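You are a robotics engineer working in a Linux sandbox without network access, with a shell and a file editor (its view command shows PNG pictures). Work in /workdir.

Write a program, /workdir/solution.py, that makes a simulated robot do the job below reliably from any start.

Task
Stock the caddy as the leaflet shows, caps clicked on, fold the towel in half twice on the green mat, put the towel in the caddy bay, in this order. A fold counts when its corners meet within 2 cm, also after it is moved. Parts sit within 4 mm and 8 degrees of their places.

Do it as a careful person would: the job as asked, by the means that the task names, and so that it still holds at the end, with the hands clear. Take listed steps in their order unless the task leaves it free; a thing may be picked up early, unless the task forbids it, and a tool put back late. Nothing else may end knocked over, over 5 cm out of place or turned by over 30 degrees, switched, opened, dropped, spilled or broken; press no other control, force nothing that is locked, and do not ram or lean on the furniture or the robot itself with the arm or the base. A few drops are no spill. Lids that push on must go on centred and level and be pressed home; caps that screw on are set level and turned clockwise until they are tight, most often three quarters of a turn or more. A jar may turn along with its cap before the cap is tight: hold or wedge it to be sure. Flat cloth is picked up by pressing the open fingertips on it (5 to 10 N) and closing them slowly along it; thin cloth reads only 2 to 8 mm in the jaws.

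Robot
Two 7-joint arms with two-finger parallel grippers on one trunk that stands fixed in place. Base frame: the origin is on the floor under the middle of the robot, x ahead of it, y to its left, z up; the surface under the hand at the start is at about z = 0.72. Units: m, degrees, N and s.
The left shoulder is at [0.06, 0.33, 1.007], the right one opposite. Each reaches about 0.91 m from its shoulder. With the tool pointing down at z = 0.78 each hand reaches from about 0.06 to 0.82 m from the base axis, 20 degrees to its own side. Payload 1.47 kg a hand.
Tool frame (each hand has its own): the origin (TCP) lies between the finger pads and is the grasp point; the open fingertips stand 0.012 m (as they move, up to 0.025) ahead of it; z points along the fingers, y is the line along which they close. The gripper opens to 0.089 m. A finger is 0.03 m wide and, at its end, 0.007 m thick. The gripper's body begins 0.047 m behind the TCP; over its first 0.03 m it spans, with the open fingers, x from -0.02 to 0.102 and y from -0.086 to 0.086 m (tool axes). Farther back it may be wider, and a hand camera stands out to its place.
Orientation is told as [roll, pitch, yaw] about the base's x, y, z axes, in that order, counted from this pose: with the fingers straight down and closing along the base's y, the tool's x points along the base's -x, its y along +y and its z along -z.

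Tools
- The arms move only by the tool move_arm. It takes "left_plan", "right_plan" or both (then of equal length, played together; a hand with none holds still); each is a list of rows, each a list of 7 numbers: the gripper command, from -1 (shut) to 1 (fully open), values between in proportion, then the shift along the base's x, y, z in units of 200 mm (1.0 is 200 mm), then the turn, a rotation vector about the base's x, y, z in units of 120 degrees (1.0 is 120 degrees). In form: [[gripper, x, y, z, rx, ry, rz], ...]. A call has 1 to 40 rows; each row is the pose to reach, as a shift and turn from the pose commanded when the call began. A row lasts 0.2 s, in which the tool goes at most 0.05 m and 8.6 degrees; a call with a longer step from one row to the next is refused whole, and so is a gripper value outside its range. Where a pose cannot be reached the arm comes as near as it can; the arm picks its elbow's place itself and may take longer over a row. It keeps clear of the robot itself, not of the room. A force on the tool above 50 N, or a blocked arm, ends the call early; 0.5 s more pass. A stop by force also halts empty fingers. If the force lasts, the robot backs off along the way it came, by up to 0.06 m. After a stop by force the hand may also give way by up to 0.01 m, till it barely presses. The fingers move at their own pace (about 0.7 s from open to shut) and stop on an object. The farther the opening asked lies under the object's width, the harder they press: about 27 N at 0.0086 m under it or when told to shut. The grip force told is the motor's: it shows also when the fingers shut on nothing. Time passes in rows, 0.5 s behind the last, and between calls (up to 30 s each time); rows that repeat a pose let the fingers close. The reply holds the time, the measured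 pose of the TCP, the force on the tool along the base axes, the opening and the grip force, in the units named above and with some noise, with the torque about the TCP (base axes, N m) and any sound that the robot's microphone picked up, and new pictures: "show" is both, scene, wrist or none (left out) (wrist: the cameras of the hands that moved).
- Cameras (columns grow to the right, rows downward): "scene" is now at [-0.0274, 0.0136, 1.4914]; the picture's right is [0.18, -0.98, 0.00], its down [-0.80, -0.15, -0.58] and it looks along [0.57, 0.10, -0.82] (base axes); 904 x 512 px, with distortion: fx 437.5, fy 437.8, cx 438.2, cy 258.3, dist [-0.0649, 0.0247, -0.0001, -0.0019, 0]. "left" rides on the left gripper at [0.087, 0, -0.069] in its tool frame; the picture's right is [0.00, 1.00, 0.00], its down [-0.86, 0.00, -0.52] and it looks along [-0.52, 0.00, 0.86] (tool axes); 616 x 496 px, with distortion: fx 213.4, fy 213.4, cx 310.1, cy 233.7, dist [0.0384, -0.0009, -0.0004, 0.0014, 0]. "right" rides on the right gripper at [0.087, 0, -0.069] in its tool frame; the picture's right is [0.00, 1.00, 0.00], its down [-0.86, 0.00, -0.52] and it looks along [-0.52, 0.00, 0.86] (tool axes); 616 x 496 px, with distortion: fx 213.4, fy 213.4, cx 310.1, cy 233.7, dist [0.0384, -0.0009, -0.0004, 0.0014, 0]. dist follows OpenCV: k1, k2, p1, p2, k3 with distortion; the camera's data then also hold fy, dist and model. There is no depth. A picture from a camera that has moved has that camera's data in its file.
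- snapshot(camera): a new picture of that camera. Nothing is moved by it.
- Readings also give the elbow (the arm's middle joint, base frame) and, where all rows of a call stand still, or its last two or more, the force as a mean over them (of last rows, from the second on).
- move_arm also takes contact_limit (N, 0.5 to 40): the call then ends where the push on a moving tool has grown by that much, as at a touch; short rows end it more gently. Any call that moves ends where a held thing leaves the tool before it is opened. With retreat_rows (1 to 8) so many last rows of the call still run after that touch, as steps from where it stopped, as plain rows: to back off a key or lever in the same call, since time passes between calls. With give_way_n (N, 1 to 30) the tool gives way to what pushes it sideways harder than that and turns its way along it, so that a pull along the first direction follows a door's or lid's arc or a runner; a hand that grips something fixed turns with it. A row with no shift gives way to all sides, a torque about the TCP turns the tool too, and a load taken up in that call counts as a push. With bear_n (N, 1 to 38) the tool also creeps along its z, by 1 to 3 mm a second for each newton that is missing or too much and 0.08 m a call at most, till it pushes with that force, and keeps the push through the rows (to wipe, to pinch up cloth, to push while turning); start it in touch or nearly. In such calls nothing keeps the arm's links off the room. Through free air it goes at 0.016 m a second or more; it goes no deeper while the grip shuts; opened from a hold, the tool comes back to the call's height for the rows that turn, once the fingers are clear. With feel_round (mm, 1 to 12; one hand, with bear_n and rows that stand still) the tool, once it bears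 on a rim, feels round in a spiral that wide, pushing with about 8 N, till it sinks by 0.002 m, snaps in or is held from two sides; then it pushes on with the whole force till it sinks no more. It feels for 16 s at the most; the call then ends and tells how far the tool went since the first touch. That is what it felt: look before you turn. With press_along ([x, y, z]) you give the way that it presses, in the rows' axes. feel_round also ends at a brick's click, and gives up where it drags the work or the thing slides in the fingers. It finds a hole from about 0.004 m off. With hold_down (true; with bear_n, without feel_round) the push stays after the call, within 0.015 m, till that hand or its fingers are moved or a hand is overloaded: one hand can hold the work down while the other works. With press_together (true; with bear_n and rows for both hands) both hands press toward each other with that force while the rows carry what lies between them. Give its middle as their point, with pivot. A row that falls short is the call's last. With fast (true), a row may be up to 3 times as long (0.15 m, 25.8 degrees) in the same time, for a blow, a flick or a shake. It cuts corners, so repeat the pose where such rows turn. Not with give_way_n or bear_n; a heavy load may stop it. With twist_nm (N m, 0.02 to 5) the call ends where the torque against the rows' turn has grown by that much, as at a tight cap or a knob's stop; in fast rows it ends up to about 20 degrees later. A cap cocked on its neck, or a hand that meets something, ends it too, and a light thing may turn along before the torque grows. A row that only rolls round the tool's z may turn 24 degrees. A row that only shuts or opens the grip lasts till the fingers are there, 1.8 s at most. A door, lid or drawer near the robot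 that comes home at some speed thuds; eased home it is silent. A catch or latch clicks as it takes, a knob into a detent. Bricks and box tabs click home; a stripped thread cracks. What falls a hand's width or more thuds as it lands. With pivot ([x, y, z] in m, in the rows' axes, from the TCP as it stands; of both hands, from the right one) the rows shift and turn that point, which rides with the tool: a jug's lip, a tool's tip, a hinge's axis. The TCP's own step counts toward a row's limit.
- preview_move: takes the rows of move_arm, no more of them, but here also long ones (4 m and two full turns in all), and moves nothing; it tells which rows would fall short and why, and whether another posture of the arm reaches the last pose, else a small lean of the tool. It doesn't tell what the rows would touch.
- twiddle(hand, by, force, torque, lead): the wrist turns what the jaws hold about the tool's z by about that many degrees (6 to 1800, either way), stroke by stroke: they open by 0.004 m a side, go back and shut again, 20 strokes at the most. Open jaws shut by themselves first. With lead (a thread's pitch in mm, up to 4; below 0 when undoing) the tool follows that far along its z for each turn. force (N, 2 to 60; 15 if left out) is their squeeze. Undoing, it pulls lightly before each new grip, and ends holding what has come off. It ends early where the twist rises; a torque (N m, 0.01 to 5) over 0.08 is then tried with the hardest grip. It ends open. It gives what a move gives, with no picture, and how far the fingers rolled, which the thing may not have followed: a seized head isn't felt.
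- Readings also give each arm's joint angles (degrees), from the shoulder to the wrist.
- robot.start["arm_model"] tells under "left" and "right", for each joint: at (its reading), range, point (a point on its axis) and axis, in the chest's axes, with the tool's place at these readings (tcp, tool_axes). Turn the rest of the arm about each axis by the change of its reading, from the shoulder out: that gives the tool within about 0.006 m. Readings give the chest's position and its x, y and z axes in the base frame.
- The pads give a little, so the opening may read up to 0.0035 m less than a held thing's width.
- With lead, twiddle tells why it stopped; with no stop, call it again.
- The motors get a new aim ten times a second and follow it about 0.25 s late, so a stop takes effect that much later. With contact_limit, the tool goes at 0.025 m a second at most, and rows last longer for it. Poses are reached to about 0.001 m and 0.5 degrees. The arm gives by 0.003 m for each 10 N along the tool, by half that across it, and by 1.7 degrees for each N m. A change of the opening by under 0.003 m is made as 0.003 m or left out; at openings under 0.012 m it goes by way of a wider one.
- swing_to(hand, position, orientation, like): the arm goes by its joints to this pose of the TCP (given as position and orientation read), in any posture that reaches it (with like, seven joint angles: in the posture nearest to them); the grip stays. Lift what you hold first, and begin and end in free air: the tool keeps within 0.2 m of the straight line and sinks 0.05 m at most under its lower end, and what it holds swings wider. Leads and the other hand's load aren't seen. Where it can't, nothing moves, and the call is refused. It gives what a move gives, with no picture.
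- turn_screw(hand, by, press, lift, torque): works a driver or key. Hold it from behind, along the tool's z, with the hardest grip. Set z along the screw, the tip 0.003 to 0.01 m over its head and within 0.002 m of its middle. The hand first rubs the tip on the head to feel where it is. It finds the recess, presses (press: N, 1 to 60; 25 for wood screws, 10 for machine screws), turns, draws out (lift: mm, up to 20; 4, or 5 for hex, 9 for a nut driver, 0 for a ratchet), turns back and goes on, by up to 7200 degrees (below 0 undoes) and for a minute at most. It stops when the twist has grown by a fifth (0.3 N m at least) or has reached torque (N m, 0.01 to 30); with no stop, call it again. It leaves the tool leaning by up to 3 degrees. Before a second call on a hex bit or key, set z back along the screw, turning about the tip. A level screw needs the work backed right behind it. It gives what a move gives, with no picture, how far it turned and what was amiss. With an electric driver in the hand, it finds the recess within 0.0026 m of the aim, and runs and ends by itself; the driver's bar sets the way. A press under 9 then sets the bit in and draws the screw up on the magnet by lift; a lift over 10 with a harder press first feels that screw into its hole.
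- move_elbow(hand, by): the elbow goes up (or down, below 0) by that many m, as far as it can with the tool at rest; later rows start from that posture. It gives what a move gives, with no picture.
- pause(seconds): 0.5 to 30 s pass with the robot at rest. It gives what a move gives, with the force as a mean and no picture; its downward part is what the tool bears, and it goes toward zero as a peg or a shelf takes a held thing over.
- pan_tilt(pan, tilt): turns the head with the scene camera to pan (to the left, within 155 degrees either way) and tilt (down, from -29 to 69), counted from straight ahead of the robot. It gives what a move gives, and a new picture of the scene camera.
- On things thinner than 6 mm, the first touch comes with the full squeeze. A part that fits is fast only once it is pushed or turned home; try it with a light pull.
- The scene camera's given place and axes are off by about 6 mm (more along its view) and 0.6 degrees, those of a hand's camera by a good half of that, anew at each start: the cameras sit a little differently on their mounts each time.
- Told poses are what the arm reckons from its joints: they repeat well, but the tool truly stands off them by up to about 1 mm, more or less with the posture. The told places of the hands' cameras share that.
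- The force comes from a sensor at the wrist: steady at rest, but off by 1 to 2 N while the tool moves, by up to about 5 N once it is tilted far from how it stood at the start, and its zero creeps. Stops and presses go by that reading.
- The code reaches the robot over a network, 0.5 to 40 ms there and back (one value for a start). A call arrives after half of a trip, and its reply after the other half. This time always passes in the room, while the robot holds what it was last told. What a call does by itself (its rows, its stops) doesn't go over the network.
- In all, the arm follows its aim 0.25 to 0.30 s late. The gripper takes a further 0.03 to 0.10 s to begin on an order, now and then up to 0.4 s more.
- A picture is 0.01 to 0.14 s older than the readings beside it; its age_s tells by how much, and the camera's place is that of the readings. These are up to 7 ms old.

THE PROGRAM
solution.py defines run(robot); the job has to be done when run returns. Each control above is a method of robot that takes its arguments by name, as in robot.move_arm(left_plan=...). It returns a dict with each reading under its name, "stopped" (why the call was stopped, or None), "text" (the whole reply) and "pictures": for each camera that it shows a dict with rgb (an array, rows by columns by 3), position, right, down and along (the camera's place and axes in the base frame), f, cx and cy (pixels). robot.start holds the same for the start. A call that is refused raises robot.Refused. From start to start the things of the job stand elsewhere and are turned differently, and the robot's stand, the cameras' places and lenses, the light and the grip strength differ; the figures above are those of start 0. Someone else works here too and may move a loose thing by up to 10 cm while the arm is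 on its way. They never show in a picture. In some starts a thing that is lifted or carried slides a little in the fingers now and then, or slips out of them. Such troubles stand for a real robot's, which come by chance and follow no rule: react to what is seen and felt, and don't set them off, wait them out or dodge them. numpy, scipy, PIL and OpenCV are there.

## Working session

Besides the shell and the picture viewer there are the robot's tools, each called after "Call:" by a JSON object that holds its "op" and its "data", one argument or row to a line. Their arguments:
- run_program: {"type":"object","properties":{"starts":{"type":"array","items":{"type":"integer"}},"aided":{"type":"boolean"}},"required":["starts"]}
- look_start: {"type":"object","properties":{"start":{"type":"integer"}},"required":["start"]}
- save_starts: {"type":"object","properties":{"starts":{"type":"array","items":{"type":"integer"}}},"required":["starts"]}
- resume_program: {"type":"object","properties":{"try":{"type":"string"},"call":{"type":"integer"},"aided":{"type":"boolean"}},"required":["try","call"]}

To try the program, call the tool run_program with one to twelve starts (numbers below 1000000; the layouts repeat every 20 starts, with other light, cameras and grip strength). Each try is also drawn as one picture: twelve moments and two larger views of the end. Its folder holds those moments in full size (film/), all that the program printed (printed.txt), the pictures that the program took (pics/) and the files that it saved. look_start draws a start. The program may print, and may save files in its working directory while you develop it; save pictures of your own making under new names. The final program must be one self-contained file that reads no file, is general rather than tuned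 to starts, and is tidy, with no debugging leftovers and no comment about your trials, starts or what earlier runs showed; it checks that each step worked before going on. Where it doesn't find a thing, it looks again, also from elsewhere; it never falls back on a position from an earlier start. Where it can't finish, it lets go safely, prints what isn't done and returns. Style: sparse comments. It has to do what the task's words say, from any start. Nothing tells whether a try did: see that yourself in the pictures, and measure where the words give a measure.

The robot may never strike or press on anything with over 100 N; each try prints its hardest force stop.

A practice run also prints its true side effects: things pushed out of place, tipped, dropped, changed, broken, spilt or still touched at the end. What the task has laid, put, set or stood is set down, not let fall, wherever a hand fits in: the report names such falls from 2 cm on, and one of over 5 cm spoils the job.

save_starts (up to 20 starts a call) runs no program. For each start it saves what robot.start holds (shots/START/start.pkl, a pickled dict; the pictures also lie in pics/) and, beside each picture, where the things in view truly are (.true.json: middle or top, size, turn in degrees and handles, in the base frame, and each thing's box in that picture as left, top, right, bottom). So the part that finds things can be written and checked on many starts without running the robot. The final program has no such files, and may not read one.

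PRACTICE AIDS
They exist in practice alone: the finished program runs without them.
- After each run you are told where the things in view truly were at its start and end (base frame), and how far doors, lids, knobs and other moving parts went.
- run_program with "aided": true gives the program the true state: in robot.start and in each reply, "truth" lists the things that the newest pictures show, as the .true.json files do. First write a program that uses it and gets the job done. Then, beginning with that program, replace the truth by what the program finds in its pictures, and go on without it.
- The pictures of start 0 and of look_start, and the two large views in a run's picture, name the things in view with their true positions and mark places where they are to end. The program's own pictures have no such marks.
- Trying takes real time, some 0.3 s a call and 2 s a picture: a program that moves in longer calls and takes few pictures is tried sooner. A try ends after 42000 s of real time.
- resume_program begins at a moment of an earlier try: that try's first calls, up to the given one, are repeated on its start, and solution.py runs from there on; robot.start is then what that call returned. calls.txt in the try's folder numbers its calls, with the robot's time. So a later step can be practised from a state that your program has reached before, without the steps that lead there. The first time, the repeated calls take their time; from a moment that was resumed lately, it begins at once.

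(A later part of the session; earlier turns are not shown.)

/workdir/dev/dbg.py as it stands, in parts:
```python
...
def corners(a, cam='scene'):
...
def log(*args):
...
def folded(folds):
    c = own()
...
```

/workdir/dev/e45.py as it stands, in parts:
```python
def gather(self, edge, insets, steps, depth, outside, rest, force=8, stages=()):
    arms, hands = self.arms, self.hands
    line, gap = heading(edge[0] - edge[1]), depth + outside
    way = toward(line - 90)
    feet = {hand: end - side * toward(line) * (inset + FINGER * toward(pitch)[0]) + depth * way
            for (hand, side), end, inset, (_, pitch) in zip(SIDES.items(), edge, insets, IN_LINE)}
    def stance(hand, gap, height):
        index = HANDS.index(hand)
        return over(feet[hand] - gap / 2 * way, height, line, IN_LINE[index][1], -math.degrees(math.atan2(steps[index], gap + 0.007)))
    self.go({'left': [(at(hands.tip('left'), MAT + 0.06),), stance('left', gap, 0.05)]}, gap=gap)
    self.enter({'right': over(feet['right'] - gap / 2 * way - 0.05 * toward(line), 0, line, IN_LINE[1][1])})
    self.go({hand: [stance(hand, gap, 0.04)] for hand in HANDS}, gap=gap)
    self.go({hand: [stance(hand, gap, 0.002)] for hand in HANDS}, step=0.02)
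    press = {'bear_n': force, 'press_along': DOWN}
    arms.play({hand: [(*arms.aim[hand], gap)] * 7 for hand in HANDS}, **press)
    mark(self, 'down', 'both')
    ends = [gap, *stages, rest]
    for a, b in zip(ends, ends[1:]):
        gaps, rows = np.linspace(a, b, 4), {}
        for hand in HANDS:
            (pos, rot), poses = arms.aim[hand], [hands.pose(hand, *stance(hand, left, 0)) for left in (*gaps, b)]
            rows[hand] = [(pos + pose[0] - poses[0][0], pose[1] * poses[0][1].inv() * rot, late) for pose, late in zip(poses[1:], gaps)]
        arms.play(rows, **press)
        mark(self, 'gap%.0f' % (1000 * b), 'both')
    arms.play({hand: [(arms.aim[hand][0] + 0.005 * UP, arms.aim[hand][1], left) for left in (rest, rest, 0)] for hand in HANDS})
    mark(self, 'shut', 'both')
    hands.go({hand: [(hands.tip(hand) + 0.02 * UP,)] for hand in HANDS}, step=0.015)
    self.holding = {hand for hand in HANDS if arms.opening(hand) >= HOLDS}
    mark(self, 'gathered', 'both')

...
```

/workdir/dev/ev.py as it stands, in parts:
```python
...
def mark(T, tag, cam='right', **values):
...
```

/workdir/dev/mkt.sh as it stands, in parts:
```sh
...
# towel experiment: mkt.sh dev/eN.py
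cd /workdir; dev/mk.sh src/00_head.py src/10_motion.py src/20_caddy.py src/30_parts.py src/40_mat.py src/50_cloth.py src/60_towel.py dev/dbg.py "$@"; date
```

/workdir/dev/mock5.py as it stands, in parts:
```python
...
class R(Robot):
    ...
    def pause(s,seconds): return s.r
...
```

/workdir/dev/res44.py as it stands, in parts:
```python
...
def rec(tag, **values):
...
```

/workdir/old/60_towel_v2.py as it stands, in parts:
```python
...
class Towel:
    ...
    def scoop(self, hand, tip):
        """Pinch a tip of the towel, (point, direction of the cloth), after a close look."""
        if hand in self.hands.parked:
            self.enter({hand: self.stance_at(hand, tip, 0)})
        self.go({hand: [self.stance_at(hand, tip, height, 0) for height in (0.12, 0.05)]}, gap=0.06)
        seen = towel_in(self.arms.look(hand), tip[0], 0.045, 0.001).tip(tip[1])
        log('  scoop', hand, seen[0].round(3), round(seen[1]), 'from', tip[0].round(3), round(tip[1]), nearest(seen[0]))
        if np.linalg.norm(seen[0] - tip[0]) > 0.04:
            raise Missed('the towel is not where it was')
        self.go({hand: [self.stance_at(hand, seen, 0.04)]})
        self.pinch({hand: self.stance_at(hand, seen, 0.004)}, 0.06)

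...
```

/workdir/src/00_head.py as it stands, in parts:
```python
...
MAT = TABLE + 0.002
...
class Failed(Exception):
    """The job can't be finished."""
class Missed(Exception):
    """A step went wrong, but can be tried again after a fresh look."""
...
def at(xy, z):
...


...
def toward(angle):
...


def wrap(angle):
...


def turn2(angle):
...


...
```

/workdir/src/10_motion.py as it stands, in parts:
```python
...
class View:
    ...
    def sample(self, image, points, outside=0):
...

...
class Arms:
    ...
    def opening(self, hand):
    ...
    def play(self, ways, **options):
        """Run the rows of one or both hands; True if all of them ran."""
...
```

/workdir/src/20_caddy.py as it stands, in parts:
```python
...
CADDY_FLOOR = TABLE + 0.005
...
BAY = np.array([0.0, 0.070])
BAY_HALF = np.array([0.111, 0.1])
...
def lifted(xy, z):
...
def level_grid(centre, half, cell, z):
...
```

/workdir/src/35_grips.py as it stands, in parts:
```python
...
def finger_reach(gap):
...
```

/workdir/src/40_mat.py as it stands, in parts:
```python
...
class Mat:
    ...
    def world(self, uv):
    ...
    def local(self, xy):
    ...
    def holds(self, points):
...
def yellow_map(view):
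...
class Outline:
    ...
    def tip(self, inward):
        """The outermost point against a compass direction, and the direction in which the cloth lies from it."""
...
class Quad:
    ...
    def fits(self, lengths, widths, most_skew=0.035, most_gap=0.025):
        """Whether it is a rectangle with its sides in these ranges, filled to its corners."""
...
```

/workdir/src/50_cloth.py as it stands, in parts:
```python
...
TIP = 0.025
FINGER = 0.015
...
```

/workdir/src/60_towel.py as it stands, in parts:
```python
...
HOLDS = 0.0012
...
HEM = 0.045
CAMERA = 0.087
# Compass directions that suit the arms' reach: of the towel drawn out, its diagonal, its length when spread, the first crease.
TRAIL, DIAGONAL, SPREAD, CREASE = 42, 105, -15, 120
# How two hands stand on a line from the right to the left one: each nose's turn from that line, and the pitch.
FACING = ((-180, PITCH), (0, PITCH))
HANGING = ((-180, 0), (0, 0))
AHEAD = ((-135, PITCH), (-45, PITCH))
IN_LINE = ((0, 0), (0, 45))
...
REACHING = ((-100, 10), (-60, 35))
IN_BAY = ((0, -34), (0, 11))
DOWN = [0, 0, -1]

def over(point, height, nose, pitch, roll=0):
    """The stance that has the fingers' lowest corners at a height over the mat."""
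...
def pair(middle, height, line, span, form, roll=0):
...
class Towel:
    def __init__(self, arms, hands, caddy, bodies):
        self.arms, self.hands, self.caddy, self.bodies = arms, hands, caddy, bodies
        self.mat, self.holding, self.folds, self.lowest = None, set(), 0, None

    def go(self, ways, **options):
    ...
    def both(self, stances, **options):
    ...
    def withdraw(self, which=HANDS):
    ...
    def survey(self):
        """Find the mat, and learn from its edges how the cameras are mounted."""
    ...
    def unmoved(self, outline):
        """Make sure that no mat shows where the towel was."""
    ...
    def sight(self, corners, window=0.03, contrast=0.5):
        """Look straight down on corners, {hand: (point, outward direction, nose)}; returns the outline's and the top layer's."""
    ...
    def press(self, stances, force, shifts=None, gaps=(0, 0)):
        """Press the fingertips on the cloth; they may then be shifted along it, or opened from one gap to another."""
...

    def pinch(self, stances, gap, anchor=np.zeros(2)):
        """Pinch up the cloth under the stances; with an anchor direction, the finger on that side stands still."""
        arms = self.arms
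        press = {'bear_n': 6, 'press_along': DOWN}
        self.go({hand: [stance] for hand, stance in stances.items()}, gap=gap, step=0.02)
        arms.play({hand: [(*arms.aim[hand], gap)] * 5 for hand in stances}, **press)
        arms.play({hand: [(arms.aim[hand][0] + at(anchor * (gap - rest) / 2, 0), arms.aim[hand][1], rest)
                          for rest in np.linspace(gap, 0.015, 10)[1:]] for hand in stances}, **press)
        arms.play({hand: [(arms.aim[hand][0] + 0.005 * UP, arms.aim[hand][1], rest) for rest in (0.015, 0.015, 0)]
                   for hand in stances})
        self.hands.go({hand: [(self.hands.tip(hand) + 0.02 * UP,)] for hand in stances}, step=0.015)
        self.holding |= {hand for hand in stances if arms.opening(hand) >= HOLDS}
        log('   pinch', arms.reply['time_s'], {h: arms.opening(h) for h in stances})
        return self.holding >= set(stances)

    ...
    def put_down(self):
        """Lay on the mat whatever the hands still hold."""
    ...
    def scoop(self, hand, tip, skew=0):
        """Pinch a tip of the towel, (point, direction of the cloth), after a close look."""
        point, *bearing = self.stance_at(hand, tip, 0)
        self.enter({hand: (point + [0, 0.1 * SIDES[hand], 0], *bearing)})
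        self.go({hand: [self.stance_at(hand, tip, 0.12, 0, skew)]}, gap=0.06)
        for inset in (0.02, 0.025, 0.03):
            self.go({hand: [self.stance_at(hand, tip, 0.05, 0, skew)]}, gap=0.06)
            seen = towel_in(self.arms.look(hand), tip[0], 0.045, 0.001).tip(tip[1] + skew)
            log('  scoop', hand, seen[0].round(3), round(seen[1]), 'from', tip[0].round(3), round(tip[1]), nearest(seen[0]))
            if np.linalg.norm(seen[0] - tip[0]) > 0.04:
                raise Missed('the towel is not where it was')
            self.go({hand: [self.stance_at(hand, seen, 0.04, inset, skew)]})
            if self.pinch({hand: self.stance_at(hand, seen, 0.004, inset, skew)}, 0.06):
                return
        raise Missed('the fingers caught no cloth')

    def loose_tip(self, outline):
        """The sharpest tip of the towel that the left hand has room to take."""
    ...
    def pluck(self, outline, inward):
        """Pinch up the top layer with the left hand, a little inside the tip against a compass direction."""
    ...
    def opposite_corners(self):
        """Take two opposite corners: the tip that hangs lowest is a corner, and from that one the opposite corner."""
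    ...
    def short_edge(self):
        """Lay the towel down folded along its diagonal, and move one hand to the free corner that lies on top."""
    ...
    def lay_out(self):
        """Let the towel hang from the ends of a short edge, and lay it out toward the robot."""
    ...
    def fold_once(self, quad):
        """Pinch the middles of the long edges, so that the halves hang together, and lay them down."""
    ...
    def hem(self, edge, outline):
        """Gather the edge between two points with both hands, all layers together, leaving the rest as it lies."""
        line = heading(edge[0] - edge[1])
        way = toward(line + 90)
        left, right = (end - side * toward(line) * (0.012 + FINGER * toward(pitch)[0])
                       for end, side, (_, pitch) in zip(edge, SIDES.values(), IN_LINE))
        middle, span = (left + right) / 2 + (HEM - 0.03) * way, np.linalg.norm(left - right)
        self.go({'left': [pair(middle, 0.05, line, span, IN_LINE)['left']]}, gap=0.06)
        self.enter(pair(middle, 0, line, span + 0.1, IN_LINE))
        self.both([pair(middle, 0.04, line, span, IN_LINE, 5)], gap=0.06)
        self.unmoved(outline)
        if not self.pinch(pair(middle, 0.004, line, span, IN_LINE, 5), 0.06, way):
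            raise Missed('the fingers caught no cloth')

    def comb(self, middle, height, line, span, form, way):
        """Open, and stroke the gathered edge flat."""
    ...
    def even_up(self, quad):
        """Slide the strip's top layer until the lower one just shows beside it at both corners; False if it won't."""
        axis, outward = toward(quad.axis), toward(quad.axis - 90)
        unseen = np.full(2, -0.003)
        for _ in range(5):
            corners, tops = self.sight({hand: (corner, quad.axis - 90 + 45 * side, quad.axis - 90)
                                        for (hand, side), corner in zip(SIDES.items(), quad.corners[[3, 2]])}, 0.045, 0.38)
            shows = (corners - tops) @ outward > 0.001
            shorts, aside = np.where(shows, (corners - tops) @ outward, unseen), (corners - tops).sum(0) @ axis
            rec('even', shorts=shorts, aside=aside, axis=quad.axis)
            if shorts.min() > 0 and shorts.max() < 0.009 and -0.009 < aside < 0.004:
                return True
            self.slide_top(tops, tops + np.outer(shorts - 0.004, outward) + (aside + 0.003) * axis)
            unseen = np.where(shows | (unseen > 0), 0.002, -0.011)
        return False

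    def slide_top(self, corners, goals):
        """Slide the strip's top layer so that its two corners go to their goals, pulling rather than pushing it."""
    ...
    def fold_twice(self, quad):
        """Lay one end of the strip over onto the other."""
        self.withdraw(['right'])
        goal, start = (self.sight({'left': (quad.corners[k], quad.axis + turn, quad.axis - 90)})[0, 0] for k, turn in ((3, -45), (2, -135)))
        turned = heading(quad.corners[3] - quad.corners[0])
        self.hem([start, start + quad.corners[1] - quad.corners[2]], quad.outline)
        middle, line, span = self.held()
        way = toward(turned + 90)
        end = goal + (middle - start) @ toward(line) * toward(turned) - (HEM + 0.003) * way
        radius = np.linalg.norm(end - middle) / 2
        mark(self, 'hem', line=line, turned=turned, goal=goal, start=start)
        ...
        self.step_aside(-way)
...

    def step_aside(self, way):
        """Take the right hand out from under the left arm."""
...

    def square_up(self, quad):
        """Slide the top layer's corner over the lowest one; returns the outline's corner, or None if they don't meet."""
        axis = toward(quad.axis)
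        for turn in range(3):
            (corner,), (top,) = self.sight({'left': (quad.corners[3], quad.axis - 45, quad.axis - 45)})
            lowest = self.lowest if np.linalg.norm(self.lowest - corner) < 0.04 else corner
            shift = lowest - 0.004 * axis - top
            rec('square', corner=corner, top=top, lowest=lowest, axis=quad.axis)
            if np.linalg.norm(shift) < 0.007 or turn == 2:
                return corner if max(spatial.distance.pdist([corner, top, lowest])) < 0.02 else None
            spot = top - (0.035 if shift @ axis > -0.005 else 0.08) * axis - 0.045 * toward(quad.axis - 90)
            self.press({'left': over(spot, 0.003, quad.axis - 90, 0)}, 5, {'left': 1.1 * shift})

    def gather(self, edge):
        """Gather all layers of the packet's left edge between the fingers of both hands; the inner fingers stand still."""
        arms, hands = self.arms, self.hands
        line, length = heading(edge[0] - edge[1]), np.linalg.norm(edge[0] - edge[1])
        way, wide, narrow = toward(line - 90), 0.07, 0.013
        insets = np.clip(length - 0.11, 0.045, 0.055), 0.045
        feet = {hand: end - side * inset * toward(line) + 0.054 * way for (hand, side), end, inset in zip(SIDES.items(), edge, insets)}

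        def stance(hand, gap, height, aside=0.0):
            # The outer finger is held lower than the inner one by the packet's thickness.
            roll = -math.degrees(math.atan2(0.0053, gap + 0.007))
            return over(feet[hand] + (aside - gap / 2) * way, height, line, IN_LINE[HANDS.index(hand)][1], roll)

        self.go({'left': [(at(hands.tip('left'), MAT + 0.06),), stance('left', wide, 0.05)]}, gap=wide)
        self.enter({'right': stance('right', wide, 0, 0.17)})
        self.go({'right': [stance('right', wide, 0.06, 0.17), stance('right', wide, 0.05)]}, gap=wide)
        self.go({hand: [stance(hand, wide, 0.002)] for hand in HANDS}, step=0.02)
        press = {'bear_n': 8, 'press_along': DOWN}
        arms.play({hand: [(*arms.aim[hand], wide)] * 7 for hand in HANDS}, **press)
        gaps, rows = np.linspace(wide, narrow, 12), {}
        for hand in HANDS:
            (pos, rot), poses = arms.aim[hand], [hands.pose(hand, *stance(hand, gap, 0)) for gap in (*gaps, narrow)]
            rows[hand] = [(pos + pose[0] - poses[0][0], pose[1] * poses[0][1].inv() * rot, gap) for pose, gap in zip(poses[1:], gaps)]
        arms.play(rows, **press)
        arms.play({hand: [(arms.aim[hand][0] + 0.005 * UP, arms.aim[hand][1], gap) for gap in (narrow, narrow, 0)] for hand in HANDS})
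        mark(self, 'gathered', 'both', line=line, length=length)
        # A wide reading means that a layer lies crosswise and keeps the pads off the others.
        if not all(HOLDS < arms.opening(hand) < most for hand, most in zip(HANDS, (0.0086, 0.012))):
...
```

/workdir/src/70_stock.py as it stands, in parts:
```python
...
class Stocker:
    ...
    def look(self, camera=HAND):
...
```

```bash
cd /workdir; cp src/60_towel.py old/60_towel_v13.py; python3 - <<'E'
s=open('src/60_towel.py').read()
def rep(a,b,n=1):
    global s
    assert s.count(a)>=1,a
    s=s.replace(a,b)
rep("""CAMERA = 0.087
""","""CAMERA = 0.087
# The strip of bare table beyond the mat's left edge, and the angle of the folded towel's diagonal to its short side.
BRINK, SLANT = 0.0085, 50
# From this time on the towel is no longer started afresh for a small flaw; and when to give up.
LATE, TOO_LATE = 1700, 2300
""")
rep("IN_BAY = ((0, -34), (0, 11))\n","")
rep("""        self.mat, self.holding, self.folds, self.lowest = None, set(), 0, None
""","""        self.mat, self.holding, self.stage, self.lowest = None, set(), 'loose', None
        self.doubts = []
        # The towel is drawn into the bay toward the row of holes, so that it hangs clear of the parts.
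        self.side = -1 if abs(wrap(caddy.yaw)) < 90 else 1
        self.lay = (caddy.yaw + 90) % 180 - 90 + (40 if self.side > 0 else -130)

    def passes(self, good, flaw):
        \"\"\"Whether to go on after a check; late in the job a flaw is only noted.\"\"\"
        if not good and self.arms.reply['time_s'] > LATE:
            self.doubts.append(flaw)
        return good or flaw in self.doubts
""")
rep(".tip(tip[1] + skew)",".tip(tip[1])")
rep("def pinch(self, stances, gap, anchor=np.zeros(2)):","def pinch(self, stances, gap, anchor=np.zeros(2), force=6):")
rep("press = {'bear_n': 6, 'press_along': DOWN}","press = {'bear_n': force, 'press_along': DOWN}")
rep("""        self.both([pair(middle, 0.04, line, span, IN_LINE, 5)], gap=0.06)
        self.unmoved(outline)
        if not self.pinch(pair(middle, 0.004, line, span, IN_LINE, 5), 0.06, way):
            raise Missed('the fingers caught no cloth')
""","""        self.both([pair(middle, 0.04, line, span, IN_LINE, 4)], gap=0.06)
        self.unmoved(outline)
        caught = self.pinch(pair(middle, 0.004, line, span, IN_LINE, 4), 0.06, way, 8)
        view = self.arms.look('left')
        beside = lifted(self.hands.tip('left')[:2] + level_grid((0.012, -0.032), (0.022, 0.014), 0.001, 0)[..., :2] @ turn2(line).T, MAT)
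        rec('beside', share=(view.sample(yellow_map(view), beside) > 0.5).mean(), line=line, tip=self.hands.tip('left'))
        log('   beside', (view.sample(yellow_map(view), beside) > 0.5).mean().round(3))
        if not caught or (view.sample(yellow_map(view), beside) > 0.5).mean() > 0.08:
            self.both([pair(middle + 0.027 * way, 0.008, line, span, IN_LINE)], step=0.01)
            self.comb(middle + 0.027 * way, 0.008, line, span, IN_LINE, -way)
            self.step_aside(-way)
            raise Missed('the fingers did not get both layers')
""")
rep("""        for _ in range(5):
            corners, tops""","""        for turn in range(5):
            corners, tops""")
rep("""            if shorts.min() > 0 and shorts.max() < 0.009 and -0.009 < aside < 0.004:
                return True
            self.slide_top(tops, tops + np.outer(shorts - 0.004, outward) + (aside + 0.003) * axis)
            unseen = np.where(shows | (unseen > 0), 0.002, -0.011)
        return False
""","""            if shorts.min() > 0 and shorts.max() < 0.01 and -0.01 < aside < 0.002:
                return True
            if turn == 4:
                return self.passes(shorts.min() > -0.01 and shorts.max() < 0.015 and abs(aside + 0.004) < 0.012, 'the first fold is uneven')
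            self.slide_top(tops, tops + np.outer(shorts - 0.005, outward) + (aside + 0.004) * axis)
            unseen = np.where(shows | (unseen > 0), 0.002, -0.011)
""")
rep("""(middle - start) @ toward(line) * toward(turned) - (HEM + 0.003) * way""","""((middle - start) @ toward(line) - 0.002) * toward(turned) - (HEM + 0.014) * way""")
a=s.index("    def square_up(self, quad):"); 
s=s[:a]+'''    def square_up(self, quad):
        """Slide the top layer's corner over the lowest one; returns the outline's corner, or None if they don't meet."""
        axis, outward = toward(quad.axis), toward(quad.axis - 90)
        for turn in range(3):
            (corner,), (top,) = self.sight({'left': (quad.corners[3], quad.axis - 45, quad.axis - 45)})
            lowest = corner if self.lowest is None or np.linalg.norm(self.lowest - corner) > 0.04 else self.lowest
            shift = lowest - 0.005 * (axis + outward) - top
            rec('square', corner=corner, top=top, lowest=lowest, axis=quad.axis)
            if np.linalg.norm(shift) < 0.007 or turn == 2 or self.lowest is None:
                meet = max(spatial.distance.pdist([corner, top, lowest])) < 0.024
                return corner if self.passes(meet, 'the corners may not meet') else None
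            spot = top - (0.035 if shift @ axis > -0.005 else 0.08) * axis - 0.045 * outward
            self.press({'left': over(spot, 0.003, quad.axis - 90, 0)}, 5, {'left': shift})

    # Carrying

    def overhang(self, point):
        return self.mat.local(point)[1] - self.mat.half[1] - BRINK

    def push_out(self, quad, corner):
        """Push the towel by its second crease until its corners stand out over the table's edge; returns the outermost."""
        axis, gap = toward(quad.axis), 0.08
        floor = MAT + finger_reach(gap) - TIP
        start = quad.back.mean(0) - (FINGER + 0.012) * axis
        end, self.lowest = start + 0.028 * axis, None
        for _ in range(3):
            if self.overhang(corner) > 0.027:
                break
            shift = axis * (0.036 - self.overhang(corner)) / toward(quad.axis - self.mat.yaw)[1]
            end = end + shift
            self.go({'left': [over(start, height, quad.axis - 180, 0) for height in (0.06, 0.03)]}, gap=gap)
            self.go({'left': [(at(start, floor + 0.008),)]}, step=0.015)
            self.go({'left': [(at(start, floor - 0.004),)]}, step=0.002, contact_limit=2)
            z = self.hands.tip('left')[2] + 0.0003
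            self.go({'left': [(at(end, z),)]}, step=0.006)
            mark(self, 'pushed', 'scene')
            self.go({'left': [(at(end - 0.012 * axis, z + up),) for up in (0.003, 0.07)]}, step=0.02)
            (corner,), _ = self.sight({'left': (corner + shift, quad.axis - 45, self.mat.yaw)})
            mark(self, 'out', None, over=self.overhang(corner))
            start = end - 0.035 * axis
        return corner

    def clamp(self, corner, diagonal):
        """Take the overhanging corners flat between the fingers and let the towel hang; False unless all four are in them."""
        arms, mat = self.arms, self.mat
        out, nose, pitch = toward(mat.yaw + 90), diagonal - 90, mat.yaw + 90 - diagonal
        spot = corner - min(0.025, self.overhang(corner) - 0.004) * out - 0.005 * toward(mat.yaw)
        outside = [(at(spot + s * out, MAT + up), nose, pitch, roll) for s, up, roll in ((0.02, 0.11, -20), (0.08, 0.07, -85), (0.08, 0.002, -85))]
        self.go({'left': [*outside, (at(spot + 0.012 * out, MAT + 0.002),)]}, gap=0.075)
        self.go({'left': [(at(spot, MAT + 0.002),)]}, step=0.004, contact_limit=8)
        mark(self, 'round', 'left')
        arms.play({'left': [(*arms.aim['left'], gap) for gap in (*np.linspace(0.075, 0.015, 7), 0, 0, 0)]})
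        arms.play({'left': [(*arms.aim['left'], 0)] * 2})
        mark(self, 'shut', 'left', grip=arms.reply['left_grip_force'])
        if arms.opening('left') < HOLDS or not self.passes(0.0035 < arms.opening('left') < 0.0056, 'a corner may be folded back'):
            self.go({'left': [(self.hands.tip('left'),)] * 3}, gap=0.05)
            self.go({'left': outside[::-1]})
            return False
        self.holding = {'left'}
        self.go({'left': [(at(spot - s * toward(diagonal), MAT + up), nose, pitch, roll) for s, up, roll in
                          ((0, 0.02, -72), (0.005, 0.045, -55), (0.03, 0.1, -25), (0.08, 0.18, -5), (0.12, 0.28, 0))]}, step=0.022)
        return True

    def lay_in(self):
        """Lay the hanging towel into the bay along its diagonal."""
        bay, nose, pitch = self.caddy.world(BAY), self.lay - 90 * self.side, self.hands.bearing['left'][1]

        def stances(*path):
            return [(at(bay + s * toward(self.lay), CADDY_FLOOR + up), nose, pitch, -self.side * roll) for s, up, roll in path]

        round_parts = [(at(self.caddy.world([0.23, v]), MAT + 0.28), nose) for v in (-0.2, 0)] * (self.side > 0)
        self.go({'left': round_parts + stances((-0.115, 0.28, 0))}, step=0.03)
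        mark(self, 'overbay', 'scene')
        self.go({'left': stances((-0.12, 0.22, 0), (-0.11, 0.195, 0), (-0.05, 0.145, 5), (0, 0.095, 12), (0.047, 0.05, 20),
                                 (0.071, 0.03, 20), (0.079, 0.02, 20))}, step=0.014)
        mark(self, 'laid', 'left')
        self.holding = set()
        self.arms.play({'left': [(*self.arms.aim['left'], 0.02)]})
        self.go({'left': stances((0.088, 0.034, 15), (0.096, 0.06, 15), (0.096, 0.1, 15))}, step=0.012)
        mark(self, 'released', 'left')

    def in_bay(self, outline):
        return (np.abs(self.caddy.local(outline.points) - BAY) < BAY_HALF + 0.015).all(1).mean() > 0.93

    def lies_folded(self, outline):
        """Whether the towel in the bay is a rectangle with the top layer's corner at the outline's."""
        quad = outline.quad(self.caddy.yaw, 0.005)
        if not quad.fits((0.115, 0.215), (0.115, 0.215), 0.05, 0.04):
            return False
        k = np.argmax(quad.corners @ toward(self.lay))
        (corner,), (top,) = self.sight({'left': (quad.corners[k], quad.axis + 45 + 90 * k, self.lay)})
        rec('bay', corner=corner, top=top, axis=quad.axis + 90 * k + 90)
        return np.linalg.norm(corner - top) < 0.023

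    def advance(self):
        """Do what the towel needs next; True once it lies folded in the bay."""
        outline = self.outline()
        strip, flat = outline.quad(CREASE, {'strip': 0.004, 'packet': 0.008}.get(self.stage, 0)), outline.quad(SPREAD, 0)
        log('STEP', self.arms.reply['time_s'], self.stage)
        folded(self.stage)
        rec('step', stage=self.stage, strip=strip.corners, flat=flat.corners)
        if self.stage == 'packet' and self.in_bay(outline):
            if self.passes(self.lies_folded(outline), 'the corners may not meet'):
                return True
            self.stage = 'spoilt'
        elif self.stage == 'packet':
            corner = None
            if self.mat.holds(strip.corners) and strip.fits((0.12, 0.19), (0.15, 0.22), 0.06, 0.04):
                corner = self.square_up(strip)
            if corner is not None and self.clamp(self.push_out(strip, corner), strip.axis - SLANT):
                self.lay_in()
            else:
                self.stage = 'spoilt'
        elif self.stage == 'strip':
            if strip.fits((0.25, 0.33), (0.14, 0.215), 0.05, 0.04) and self.even_up(strip):
                self.fold_twice(strip)
                self.stage = 'packet'
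            else:
                self.stage = 'spoilt'
        elif flat.fits((0.3, 0.38), (0.25, 0.315), 0.055, 0.04) and flat.sides[3] > 0.27:
            self.fold_once(flat)
            self.stage = 'strip'
        else:
            if self.stage == 'spoilt':
                self.pluck(outline, CREASE - 225 if self.mat.holds(strip.corners) else self.lay + 180)
            else:
                self.scoop('left', self.loose_tip(outline))
            self.stage, self.doubts = 'loose', []
            self.opposite_corners()
            self.short_edge()
            self.lay_out()
        return False

    def stow(self):
        self.survey()
        while self.arms.reply['time_s'] < TOO_LATE:
            try:
                if self.advance():
                    return self.withdraw()
            except (Missed, self.arms.robot.Refused) as reason:
                print(f'Looking again: {reason}.')
                log('MISSED', self.arms.reply['time_s'], reason)
                self.put_down()
                self.arms.reply = self.arms.robot.pause(seconds=2)
            self.withdraw()
        raise Failed('the towel could not be folded and laid in the bay')
'''
open('src/60_towel.py','w').write(s)
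E
cat src/70_stock.py
```

```text
# ---------------------------------------------------------------- stocking the caddy

ORDER = ('pot', 'can', 'lid', 'red cap', 'green bottle', 'blue bottle', 'green cap', 'blue cap', 'remover', 'brush', 'swab tube')
# Each cap with the part that it goes on, and the height of its rim on that part when home.
CAPS = {'lid': ('pot', 0.0705), 'red cap': ('can', 0.14), 'green cap': ('green bottle', 0.0825), 'blue cap': ('blue bottle', 0.0825)}
PICK_PLAY, PLACE_PLAY, CLEAR, SQUEEZE = 0.005, 0.003, 0.014, 0.009
HAND = 'right'


class Stocker:
    def __init__(self, arms, hands):
        self.arms, self.hands, self.chain = arms, hands, arms.chain[HAND]
        self.caddy, self.bodies, self.placed, self.snaps = None, {}, set(), 0
        self.blocked, self.misfits, self.doubted = set(), [], {}

    def others(self, name):
        return [body for other, body in self.bodies.items() if other != name]

    def look(self, camera=HAND):
        return paint(self.arms.look(camera), level_grid(self.caddy.xy - [0.05, 0], (0.25, 0.22), 0.005, TABLE))

    def within_reach(self, pos, rot):
        joints = self.chain.posture(pos, rot)
        return joints is not None and abs(joints[6]) < 150 and joints[3] < 163

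    def go(self, way):
        return self.arms.play({HAND: way + way[-1:]})

    def rise(self, z):
        pos, rot = self.arms.aim[HAND]
        return self.arms.line(HAND, *self.hands.eased(HAND, at(pos, max(z, pos[2])), rot))

    def visit(self, xy, z, nose):
        way = self.rise(z)
        self.go(way + self.arms.line(HAND, *self.hands.pose(HAND, at(xy, z), nose, 0), FULL, start=way[-1]))
        return self.look()

    def spots(self, centre, half, cell=0.005):
        spots = level_grid(centre, half, cell, 0).reshape(-1, 3)[:, :2]
        spots = spots[spots[:, 0] < self.caddy.xy[0] + 0.2]
        return lifted(spots, self.caddy.ground(spots))

    def survey(self):
        """Find the caddy, and learn from its holes how the hand's camera is mounted."""
        arms = self.arms
        for _ in range(3):
            self.hands.park(HAND)
            self.caddy, match = spot_caddy(arms.look('scene'), (0.65, -0.15), (0.3, 0.45), range(0, 360, 4))
            plate = self.caddy.world(PLATE)
            if match < 0.6 or not self.hands.enter(HAND, at(plate - [0.1, 0], 0.98), -90):
                arms.robot.pan_tilt(pan=heading(plate), tilt=55)
                continue
            views = [self.visit(plate + shift, z, nose) for shift, z, nose in (
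                ((-0.03, 0), 0.91, -90), ((-0.03, 0), 0.84, -90), ((-0.07, 0), 0.91, -45), ((-0.07, 0.0), 0.91, 20),
                ((-0.03, 0), 0.91, 90), ((-0.03, -0.02), 0.84, 90), ((-0.03, 0), 0.91, 90))]
            caddy, match = spot_caddy(views[0], plate, 0.04, self.caddy.yaw + np.arange(-4, 5))
            caddy, fix, share = fit_caddy(views, caddy, list(HOLES), True)
            log('caddy', caddy.xy.round(4), round(caddy.yaw, 2), match, share, fix.round(4).tolist(), arms.reply['time_s'])
            if share > 0.25:
                self.caddy, arms.fix[HAND] = caddy, fix
                return
        raise Failed('the caddy was not found')

    def follow_caddy(self):
        """Look at the empty holes again, in case the caddy has shifted with all that stands in it."""
        plate, old = self.caddy.world(PLATE), self.caddy
        views = [self.visit(plate - [0.05, 0], 0.95, nose) for nose in (-90, 0, 90)]
        empty = [name for name in HOLES if name not in self.placed]
        caddy, _, share = fit_caddy(views, old, empty) if empty else (old, None, 0)
        log('caddy again', (1000 * (caddy.world(PLATE) - plate)).round(1), round(caddy.yaw - old.yaw, 2), share)
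        if share > 0.2 and np.linalg.norm(caddy.world(PLATE) - plate) > 0.0015:
            self.caddy = caddy
            for name in self.placed:
                self.bodies[name] = Body(name, at(caddy.world(old.local(self.bodies[name].foot[:2])), self.bodies[name].foot[2]))

    def find_parts(self):
        """Find all that is still to be placed, standing in front of the caddy or fallen anywhere."""
        centre = self.caddy.xy
        views = [self.visit(centre + shift, 0.93, nose) for shift, nose in (
            ((-0.22, -0.17), 45), ((-0.27, -0.02), 0), ((-0.22, 0.13), -45))]
        before, self.bodies = self.bodies, {name: self.bodies[name] for name in self.placed}
        spots, doubtful = self.spots(centre - [0.15, 0], (0.3, 0.35)), []
        for name in SHAPES:
            if name not in self.placed:
                body, fit = find_part(views, name, spots[spots[:, 2] == TABLE], self.others(name))
                if fit < 1:
                    other, better = self.best_pose(views, name, spots)
                    if fit < 0.7 or better > fit + 0.15 * (np.linalg.norm(other.middle - body.middle) > 0.05):
                        body, fit = other, better
                    log(' found', name, body and off(body), body and body.axis.round(1), round(fit, 2))
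                if fit > 0.7:
                    self.bodies[name] = body = body.like(before.get(name, body))
                    doubtful += [body] if fit < 0.85 or not body.upright else []
        for body in doubtful:
            if not self.inspect(body):
                del self.bodies[body.name]

    def best_pose(self, views, name, spots):
        holes = [at(self.caddy.hole(hole), CADDY_FLOOR) for hole in HOLES if HOLES[hole][2] > SHAPES[name].radius]
        body, fit = max(find_part(views, name, np.vstack([spots, *holes]), self.others(name)),
                        find_part(views, name, spots, self.others(name), lying=True), key=lambda found: found[1])
        if body and abs(body.axis[2]) < 0.15:
            axis, middle = unit(at(body.axis, 0)), at(body.middle, self.caddy.ground(body.middle[:2]) + body.shape.radius)
            if abs(middle[2] - body.middle[2]) < 0.005:
                body = Body(name, middle - axis * body.shape.height / 2, axis)
        return body, fit

    def search(self, name):
        """Look all over the table for a part, from the head and from the hand, and then closely at the likeliest places."""
        centre = self.caddy.xy
        spots = self.spots(centre + [-0.12, 0.15], (0.32, 0.55), 0.007)
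        views = [self.visit(centre + shift, 0.98, nose) for shift, nose in (((-0.08, -0.1), 0), ((-0.2, 0.2), 0))]
        self.hands.park(HAND)
        guesses = [self.best_pose([view], name, spots) for view in (*views, self.look('scene'))]
        self.hands.enter(HAND, at(centre - [0.2, 0], 1.0), 0)
        for guess, fit in sorted(guesses, key=lambda found: -found[1]):
            log(' guess', name, guess and off(guess), round(fit, 2))
            if fit > 0.45 and self.inspect(guess):
                return
        raise Failed(f'the {name} was not found')

    def inspect(self, guess):
        """Look at a part from two sides; True if it is there."""
        name, xy = guess.name, guess.middle[:2]
        outward = heading(xy - self.chain.shoulder[:2])
        views = [self.visit(xy - 0.03 * toward(outward), 0.93, outward + turn) for turn in (-80, 0, 80)]
        body, fit = self.best_pose(views, name, self.spots(xy, 0.06, 0.004))
        log(' inspected', name, body and off(body), body and body.axis.round(2), round(fit, 2))
        there = fit > (0.8 if body and body.middle[1] > self.caddy.xy[1] + 0.21 else 0.68)
        if there:
            self.bodies[name] = body.like(guess)
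        return there

    def seat(self, name):
        if name in CAPS:
            return Body(name, self.bodies[CAPS[name][0]].point(CAPS[name][1]))
        return Body(name, at(self.caddy.hole(name), CADDY_FLOOR))

    def clear_of_all(self, pose):
        return min((apart(pose, other) for other in self.others(pose.name)), default=1)

    def stopovers(self, body):
        """Poses on a part's way to standing upright, on the most open spots in front of the caddy or in its bay."""
        name, shape = body.name, body.shape
        areas = [self.spots(self.caddy.xy + [-0.225, y], 0.025, 0.025) for y in (-0.14, -0.02, 0.1, 0.22)]
        standing = [max((Body(name, spot) for spot in area), key=self.clear_of_all) for area in areas]
        standing = sorted([*standing, Body(name, at(self.caddy.world(BAY), CADDY_FLOOR))], key=self.clear_of_all, reverse=True)
        standing = [pose for pose in standing if self.clear_of_all(pose) > 0.015]
        yield from standing
        for angle, stand in itertools.product((180, -135, 135, -90, 90, 0), standing):
            axis = at(toward(angle), 0)
            pose = Body(name, stand.foot - axis * shape.height / 2 + shape.radius * UP, axis)
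            if self.clear_of_all(pose) > 0.015 and self.plan(body, pose) and self.plan(pose, stand):
                yield pose
        if body.axis[2] < -0.9:
            yield from (Body(name, stand.point(shape.height), -UP) for stand in standing)

    def route(self, name):
        """The next move on a part's way to its seat, as (part, goal, plan) or None; it may be to clear a neighbour away."""
        body = self.bodies[name]
        near = [other for other in self.others(name) if other.name not in self.placed and apart(body, other) < 0.05]
        moves = itertools.chain([(body, self.seat(name))] * body.upright,
                                ((part, goal) for part in [body, *near] for goal in self.stopovers(part)))
        for part, goal in moves:
            plan = np.linalg.norm(goal.foot - part.foot) + np.linalg.norm(goal.axis - part.axis) > 0.02 and self.plan(part, goal)
            if plan:
                return part, goal, plan
        return None

    def ceiling(self, name, start, end):
        """The height at which the hand clears what stands about its way."""
        run = end[:2] - start[:2]
        tops = [CADDY_TOP + 0.02]
        for body in self.others(name):
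            share = np.clip((body.middle[:2] - start[:2]) @ run / max(run @ run, 1e-9), 0, 1)
            if np.linalg.norm(start[:2] + share * run - body.middle[:2]) < 0.14:
                tops.append(body.top)
        return max(tops) + 0.02

    def skyline(self, name, xy):
        """The height of the highest thing at or close to each of some places."""
        heights = np.where((np.abs(self.caddy.local(xy)) < CADDY_HALF + CLEAR).all(-1), CADDY_TOP, TABLE)
        for body in self.others(name):
            heights = np.maximum(heights, body.top * (body_distance(lifted(xy, body.middle[2]), body) < CLEAR))
        return heights

    def carry_way(self, grip, start, end):
        """Rows that take a held part from one pose of the hand to another, no higher than it has to go."""
        line = self.arms.line
        way = [(*start, grip.width - SQUEEZE)]
        across = way + line(HAND, *end, step=0.02, start=way[0])
        own = np.vstack([*hand_points(grip.width), grip.points()])
        points = np.array([at(pos, 0) + own @ tool_axes(rot).T for pos, rot, _ in across])
        needs = ndimage.maximum_filter1d((self.skyline(grip.name, points[..., :2]) + CLEAR - points[..., 2]).max(1), 3)
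        needs[[0, -1]] = np.maximum(needs[[0, -1]], [start[0][2], end[0][2]])
        heights = np.minimum(np.maximum.accumulate(needs), np.maximum.accumulate(needs[::-1])[::-1])
        for (pos, rot, _), z in zip(across, heights):
            way += line(HAND, at(pos, z), rot, step=0.03, start=way[-1])
        return way[1:] + line(HAND, *end, step=0.03, start=way[-1])

    def plan(self, body, goal):
        """The grip and the two spins that leave the hand most room at a part and at its goal, or None."""
        name, others = body.name, self.others(body.name)
        if body.upright and goal.upright:
            kinds = [(pitch, 0.012) for pitch in (0, 15, 30, 45, 55, -15, -30)]
        else:
            kinds = [(pitch, depth) for pitch in (45, 58, -30, -38, 90, 70, -70, -90, -125, -135, 145)
                     for depth in (0.01, 0.003, -0.003) if depth > 0 or abs(toward(pitch)[0]) > 0.5]
        spins, lasts, options = spins_on(body), spins_on(goal), []
        for pitch, depth in kinds:
            for rank, low in enumerate(GRIPS[name]):
                grip = Grip(name, pitch, low, depth)
                pick, place = (np.minimum(grip.rooms(pose, play, others, self.caddy), 0.011)
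                               for pose, play in ((body, PICK_PLAY), (goal, PLACE_PLAY)))
                merit = (np.minimum.outer(pick, place) + 0.2 * np.add.outer(pick, place) - 5e-5 * abs(pitch) + 0.3 * depth
                         - 0.0015 * rank - 8e-6 * (np.abs(np.subtract.outer(spins, lasts)) + np.abs(lasts + 170)))
                options += [(merit[i, j], grip, spins[i], lasts[j]) for i in np.flatnonzero(pick > 0.002)
                            for j in np.flatnonzero(place > 0.002) if (name, spins[i] % 180 // 30) not in self.blocked]
        feasible = functools.cache(lambda grip, pose, spin: all(self.within_reach(*grip.pose(pose, spin, rise)) for rise in (0, 0.07)))
        ranked = (option[1:] for option in sorted(options, key=lambda option: -option[0]))
        ranked = (option for option in ranked if feasible(option[0], goal, option[2]) and feasible(option[0], body, option[1]))
        for grip, spin, last in itertools.islice(ranked, 150):
            if all(self.within_reach(*row[:2]) for row in self.carry_way(grip, grip.pose(body, spin), grip.pose(goal, last))[::2]):
                return grip, spin, last
        return None

    def reach_for(self, pos, rot, gap):
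        """Bring the empty hand over everything to a pose."""
        arms = self.arms
        high = self.ceiling(None, arms.aim[HAND][0], pos) + 0.03
        way = self.rise(high)
        if np.abs(np.array(arms.reply[HAND + '_joint angles'])[[0, 2]]).max() > 100:
            self.go(way + arms.line(HAND, *self.hands.pose(HAND, at(self.caddy.xy - [0.16, 0], 1.0), 0, 0), start=way[-1]))
            self.hands.enter(HAND, at(self.caddy.xy - [0.18, 0], 1.0), 0)
            way = arms.line(HAND)
        way += arms.line(HAND, *self.hands.eased(HAND, at(pos, max(high, pos[2])), rot), gap, start=way[-1])
        self.go(way + arms.line(HAND, pos, rot, start=way[-1]))
        if np.linalg.norm(arms.pose(HAND)[0] - pos) > 0.004:
            raise Missed('the hand did not get there')

    def confirm(self, body, reach):
        """The part as the hand's camera sees it now, within reach of where it was."""
        view, others = self.look(), self.others(body.name)
        if not body.upright:
            seen, quality = edge_fit([view], body, others, level_grid((0, 0), reach / 2, 0.0005, 0).reshape(-1, 3))
        else:
            seen, quality = settle([view], body, others, reach)
        like = likeness([view], seen, others)[0]
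        log('  seen', off(seen), round(quality, 2), round(like, 2), self.arms.reply['time_s'])
        found_again = np.linalg.norm(self.doubted.get(body.name, 0) - body.foot) < 0.005
        if not found_again and (quality < 0.22 or like < 0.2 and body.upright):
            self.doubted[body.name] = body.foot
            raise Missed(f'the {body.name} is not where it was')
        return seen if quality >= 0.22 else body

    def pick(self, body, grip, spin):
        arms = self.arms
        pos, rot = grip.pose(body, spin)
        rise = body.top + 0.045 - pos[2]
        self.reach_for(pos + rise * UP, rot, grip.width + 2 * PICK_PLAY)
        for reach in (0.01, 0.005, 0.005):
            last, body = body, self.confirm(body, reach)
            if reach < 0.01 and np.linalg.norm(body.foot - last.foot) < 0.002:
                break
            arms.move(HAND, *grip.pose(body, spin, rise))
        self.bodies[body.name] = body
        pos, rot = grip.pose(body, spin)
        if not arms.move(HAND, pos, rot, step=0.02, contact_limit=3) and arms.pose(HAND)[0][2] > pos[2] + 0.003:
            self.misfits.append((body.name, spin % 180 // 30))
            self.blocked = {fit for fit in self.misfits[-4:] if self.misfits.count(fit) > 1}
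            raise Missed(f'the fingers touched something on the way to the {body.name}')
        arms.move(HAND, gap=grip.width - SQUEEZE)
        if abs(arms.opening(HAND) - grip.width) > 0.005:
            arms.move(HAND, gap=grip.width + 2 * PICK_PLAY)
            raise Missed(f'the fingers did not get the {body.name}')

    def carry(self, grip, goal, spin, rise):
        arms = self.arms
        arrived = self.go(self.carry_way(grip, arms.aim[HAND], grip.pose(goal, spin, rise)))
        if arms.opening(HAND) < grip.width - 0.005:
            raise Missed(f'the {grip.name} slipped out')
        return arrived

    def lower(self, grip, goal, spin, limit):
        """Lower a held part until it rests; returns how far over its goal it stopped."""
        self.arms.move(HAND, *grip.pose(goal, spin, -0.008), step=0.004, contact_limit=limit)
        return self.shortfall(grip, goal)

    def shortfall(self, grip, goal):
        if self.arms.opening(HAND) < grip.width - 0.005:
            raise Missed(f'the {grip.name} slipped out')
        log('   foot over goal', (1000 * (grip.body(*self.arms.pose(HAND)).foot - goal.foot)).round(1))
        return grip.body(*self.arms.pose(HAND)).foot[2] - goal.foot[2]

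    def let_go(self, grip, goal):
        arms = self.arms
        self.bodies[goal.name] = goal
        arms.move(HAND, gap=grip.width + 2 * PLACE_PLAY)
        self.go(arms.line(HAND, at(arms.aim[HAND][0], goal.top + 0.045), step=0.02))

    def set_down(self, grip, goal, spin):
        self.carry(grip, goal, spin, 0.02)
        self.lower(grip, goal, spin, 4)
        self.let_go(grip, goal)

    def push(self, limit):
        """Push straight down, harder and harder, until something snaps or the force reaches the limit."""
        arms = self.arms
        start, snaps = arms.pose(HAND)[0], arms.snaps
        for _ in range(18):
            pos, force = arms.pose(HAND)[0], arms.force(HAND)[2]
            if arms.snaps > snaps or force > limit - 1 or start[2] - pos[2] > 0.02:
                break
            if not arms.move(HAND, arms.aim[HAND][0] + at(start - pos, -np.clip(0.0005 * (limit - force), 0.001, 0.005)), count=2):
                break
        log('    pushed', (1000 * (arms.pose(HAND)[0] - start)).round(1), arms.force(HAND), arms.snaps - snaps)

    def touch(self, point, yaws, bodies):
        """Set the shut fingertips on a point from above, in one of the given yaws; returns the pose."""
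        points, now = np.vstack(hand_points(0)), split(self.arms.aim[HAND][1])[1]
        rots = [(attitude(yaw, pitch), pitch) for pitch in (0, 10, 20, 30, 45) for yaw in sorted(yaws, key=lambda yaw: abs(wrap(yaw - now)))]
        poses = [(point - tool_axes(rot) @ [-0.015 * (pitch > 0), 0, finger_reach(0)], rot) for rot, pitch in rots]
        for least, (pos, rot) in itertools.product((0.01, 0.001), poses):
            if (room_for(pos + points @ tool_axes(rot).T, bodies, self.caddy) > least
                    and all(self.within_reach(pos + rise * UP, rot) for rise in (-0.03, 0.02))):
                self.reach_for(pos + 0.015 * UP, rot, 0)
                self.arms.move(HAND, pos - 0.01 * UP, step=0.004, contact_limit=3)
                return pos
        raise Failed('there is no room for the fingers')

    def press(self, cap):
        pos = self.touch(cap.point(cap.shape.height), SPINS, [body for body in self.others(cap.name) if body.name != CAPS[cap.name][0]])
        self.push(47)
        self.arms.move(HAND, pos + 0.02 * UP, step=0.02)

    def roll_clear(self, body):
        """Roll a lying part a little toward its more open side."""
        if abs(body.axis[2]) > 0.5:
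            raise Failed(f'there is no room to take the {body.name}')
        others, side = self.others(body.name), unit(np.cross(body.axis, UP))
        way = max(side, -side, key=lambda way: room_for(body.middle + 0.035 * way[None], others, self.caddy))
        pos = self.touch(at(body.middle + 0.004 * way, body.middle[2] + body.shape.radius), [heading(way), heading(-way)], others)
        self.go(self.arms.line(HAND, self.arms.aim[HAND][0] + 0.02 * way, step=0.004))
        self.arms.move(HAND, pos + 0.02 * (way + UP), step=0.01)

    def insert(self, grip, seat, spin):
        """Put a held part into its hole or a held cap on its part; False if it is still in the hand."""
        arms, name = self.arms, seat.name
        self.carry(grip, seat, spin, (self.bodies[CAPS[name][0]].top if name in CAPS else CADDY_TOP) - seat.foot[2] + 0.012)
        play = 0.009 if name in CAPS else 0.018
        if self.lower(grip, seat, spin, 8) > play and name in self.misfits:
            arms.play({HAND: [(*arms.aim[HAND], arms.gap[HAND])] * 3}, bear_n=10, feel_round=4, press_along=[0, 0, -1])
            brief(arms, HAND, '   felt')
        if self.shortfall(grip, seat) > play:
            return False
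        self.let_go(grip, seat)
        return True

    def advance(self, name):
        """Take a part to its seat, or to a pose from which that will be possible; True once it is seated."""
        move = self.route(name)
        if not move:
            log('ROLL', name)
            self.roll_clear(self.bodies[name])
            return self.review(self.bodies[name])
        body, goal, (grip, spin, last) = move
        log('plan', body.name, 'pitch', round(grip.pitch), 'foot', grip.foot.round(3), spin, last, goal.foot.round(3), goal.axis.round(1))
        self.pick(body, grip, spin)
        if not np.allclose(goal.foot, self.seat(name).foot):
            self.set_down(grip, goal, last)
            return self.review(goal)
        self.snaps = self.arms.snaps
        if not self.insert(grip, goal, last):
            self.set_down(grip, self.bodies[name], spin)
            self.misfits.append(name)
            if name in CAPS and self.misfits.count(name) % 2 == 0:
                self.bodies[name] = self.bodies[name].upended()
            raise Missed(f'the {name} did not go in')
        return True

    def review(self, body):
        if not self.inspect(body):
            raise Missed(f'the {body.name} did not stay where it was put')
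        return False

    def click_on(self, name):
        for _ in range(4):
            try:
                if self.arms.snaps == self.snaps:
                    self.press(self.bodies[name])
            except Missed as reason:
                print(f'Trying again: {reason}.')
        if self.arms.snaps == self.snaps:
            raise Failed(f'the {name} did not click on')

    def place(self, name):
        for _ in range(16):
            try:
                if name not in self.bodies:
                    self.search(name)
                if self.advance(name):
                    self.placed.add(name)
                    return self.click_on(name) if name in CAPS else None
            except Missed as reason:
                print(f'Looking again: {reason}.')
                log('MISSED', reason)
                self.go(self.rise(0.96))
                if name in self.misfits:
                    self.follow_caddy()
                self.find_parts()
        raise Failed(f'the {name} could not be put in its place')

    def missing(self):
        """The parts that are not seen in their seats."""
        plate = self.caddy.world(PLATE)
        views = [self.visit(plate - [0.03, 0], 0.96, nose) for nose in (-90, 0, 90)]
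        likes = {name: max(likeness([view], self.bodies[name], self.others(name))[0] for view in views) for name in ORDER}
        log('SEATS', {name: round(float(like), 2) for name, like in likes.items()})
        # The pot is all but hidden under its lid, and the brush shows little more than its bristles.
        return [name for name in ORDER if name != 'pot' and likes[name] < (0.1 if name == 'brush' else 0.3)]

    def stock(self):
        self.survey()
        for _ in range(3):
            self.find_parts()
            for name in ORDER:
                if name not in self.placed:
                    self.place(name)
            missing = self.missing()
            if not missing:
                return
            self.placed -= set(missing)
        raise Failed(f'the {missing[0]} did not stay in its place')
```

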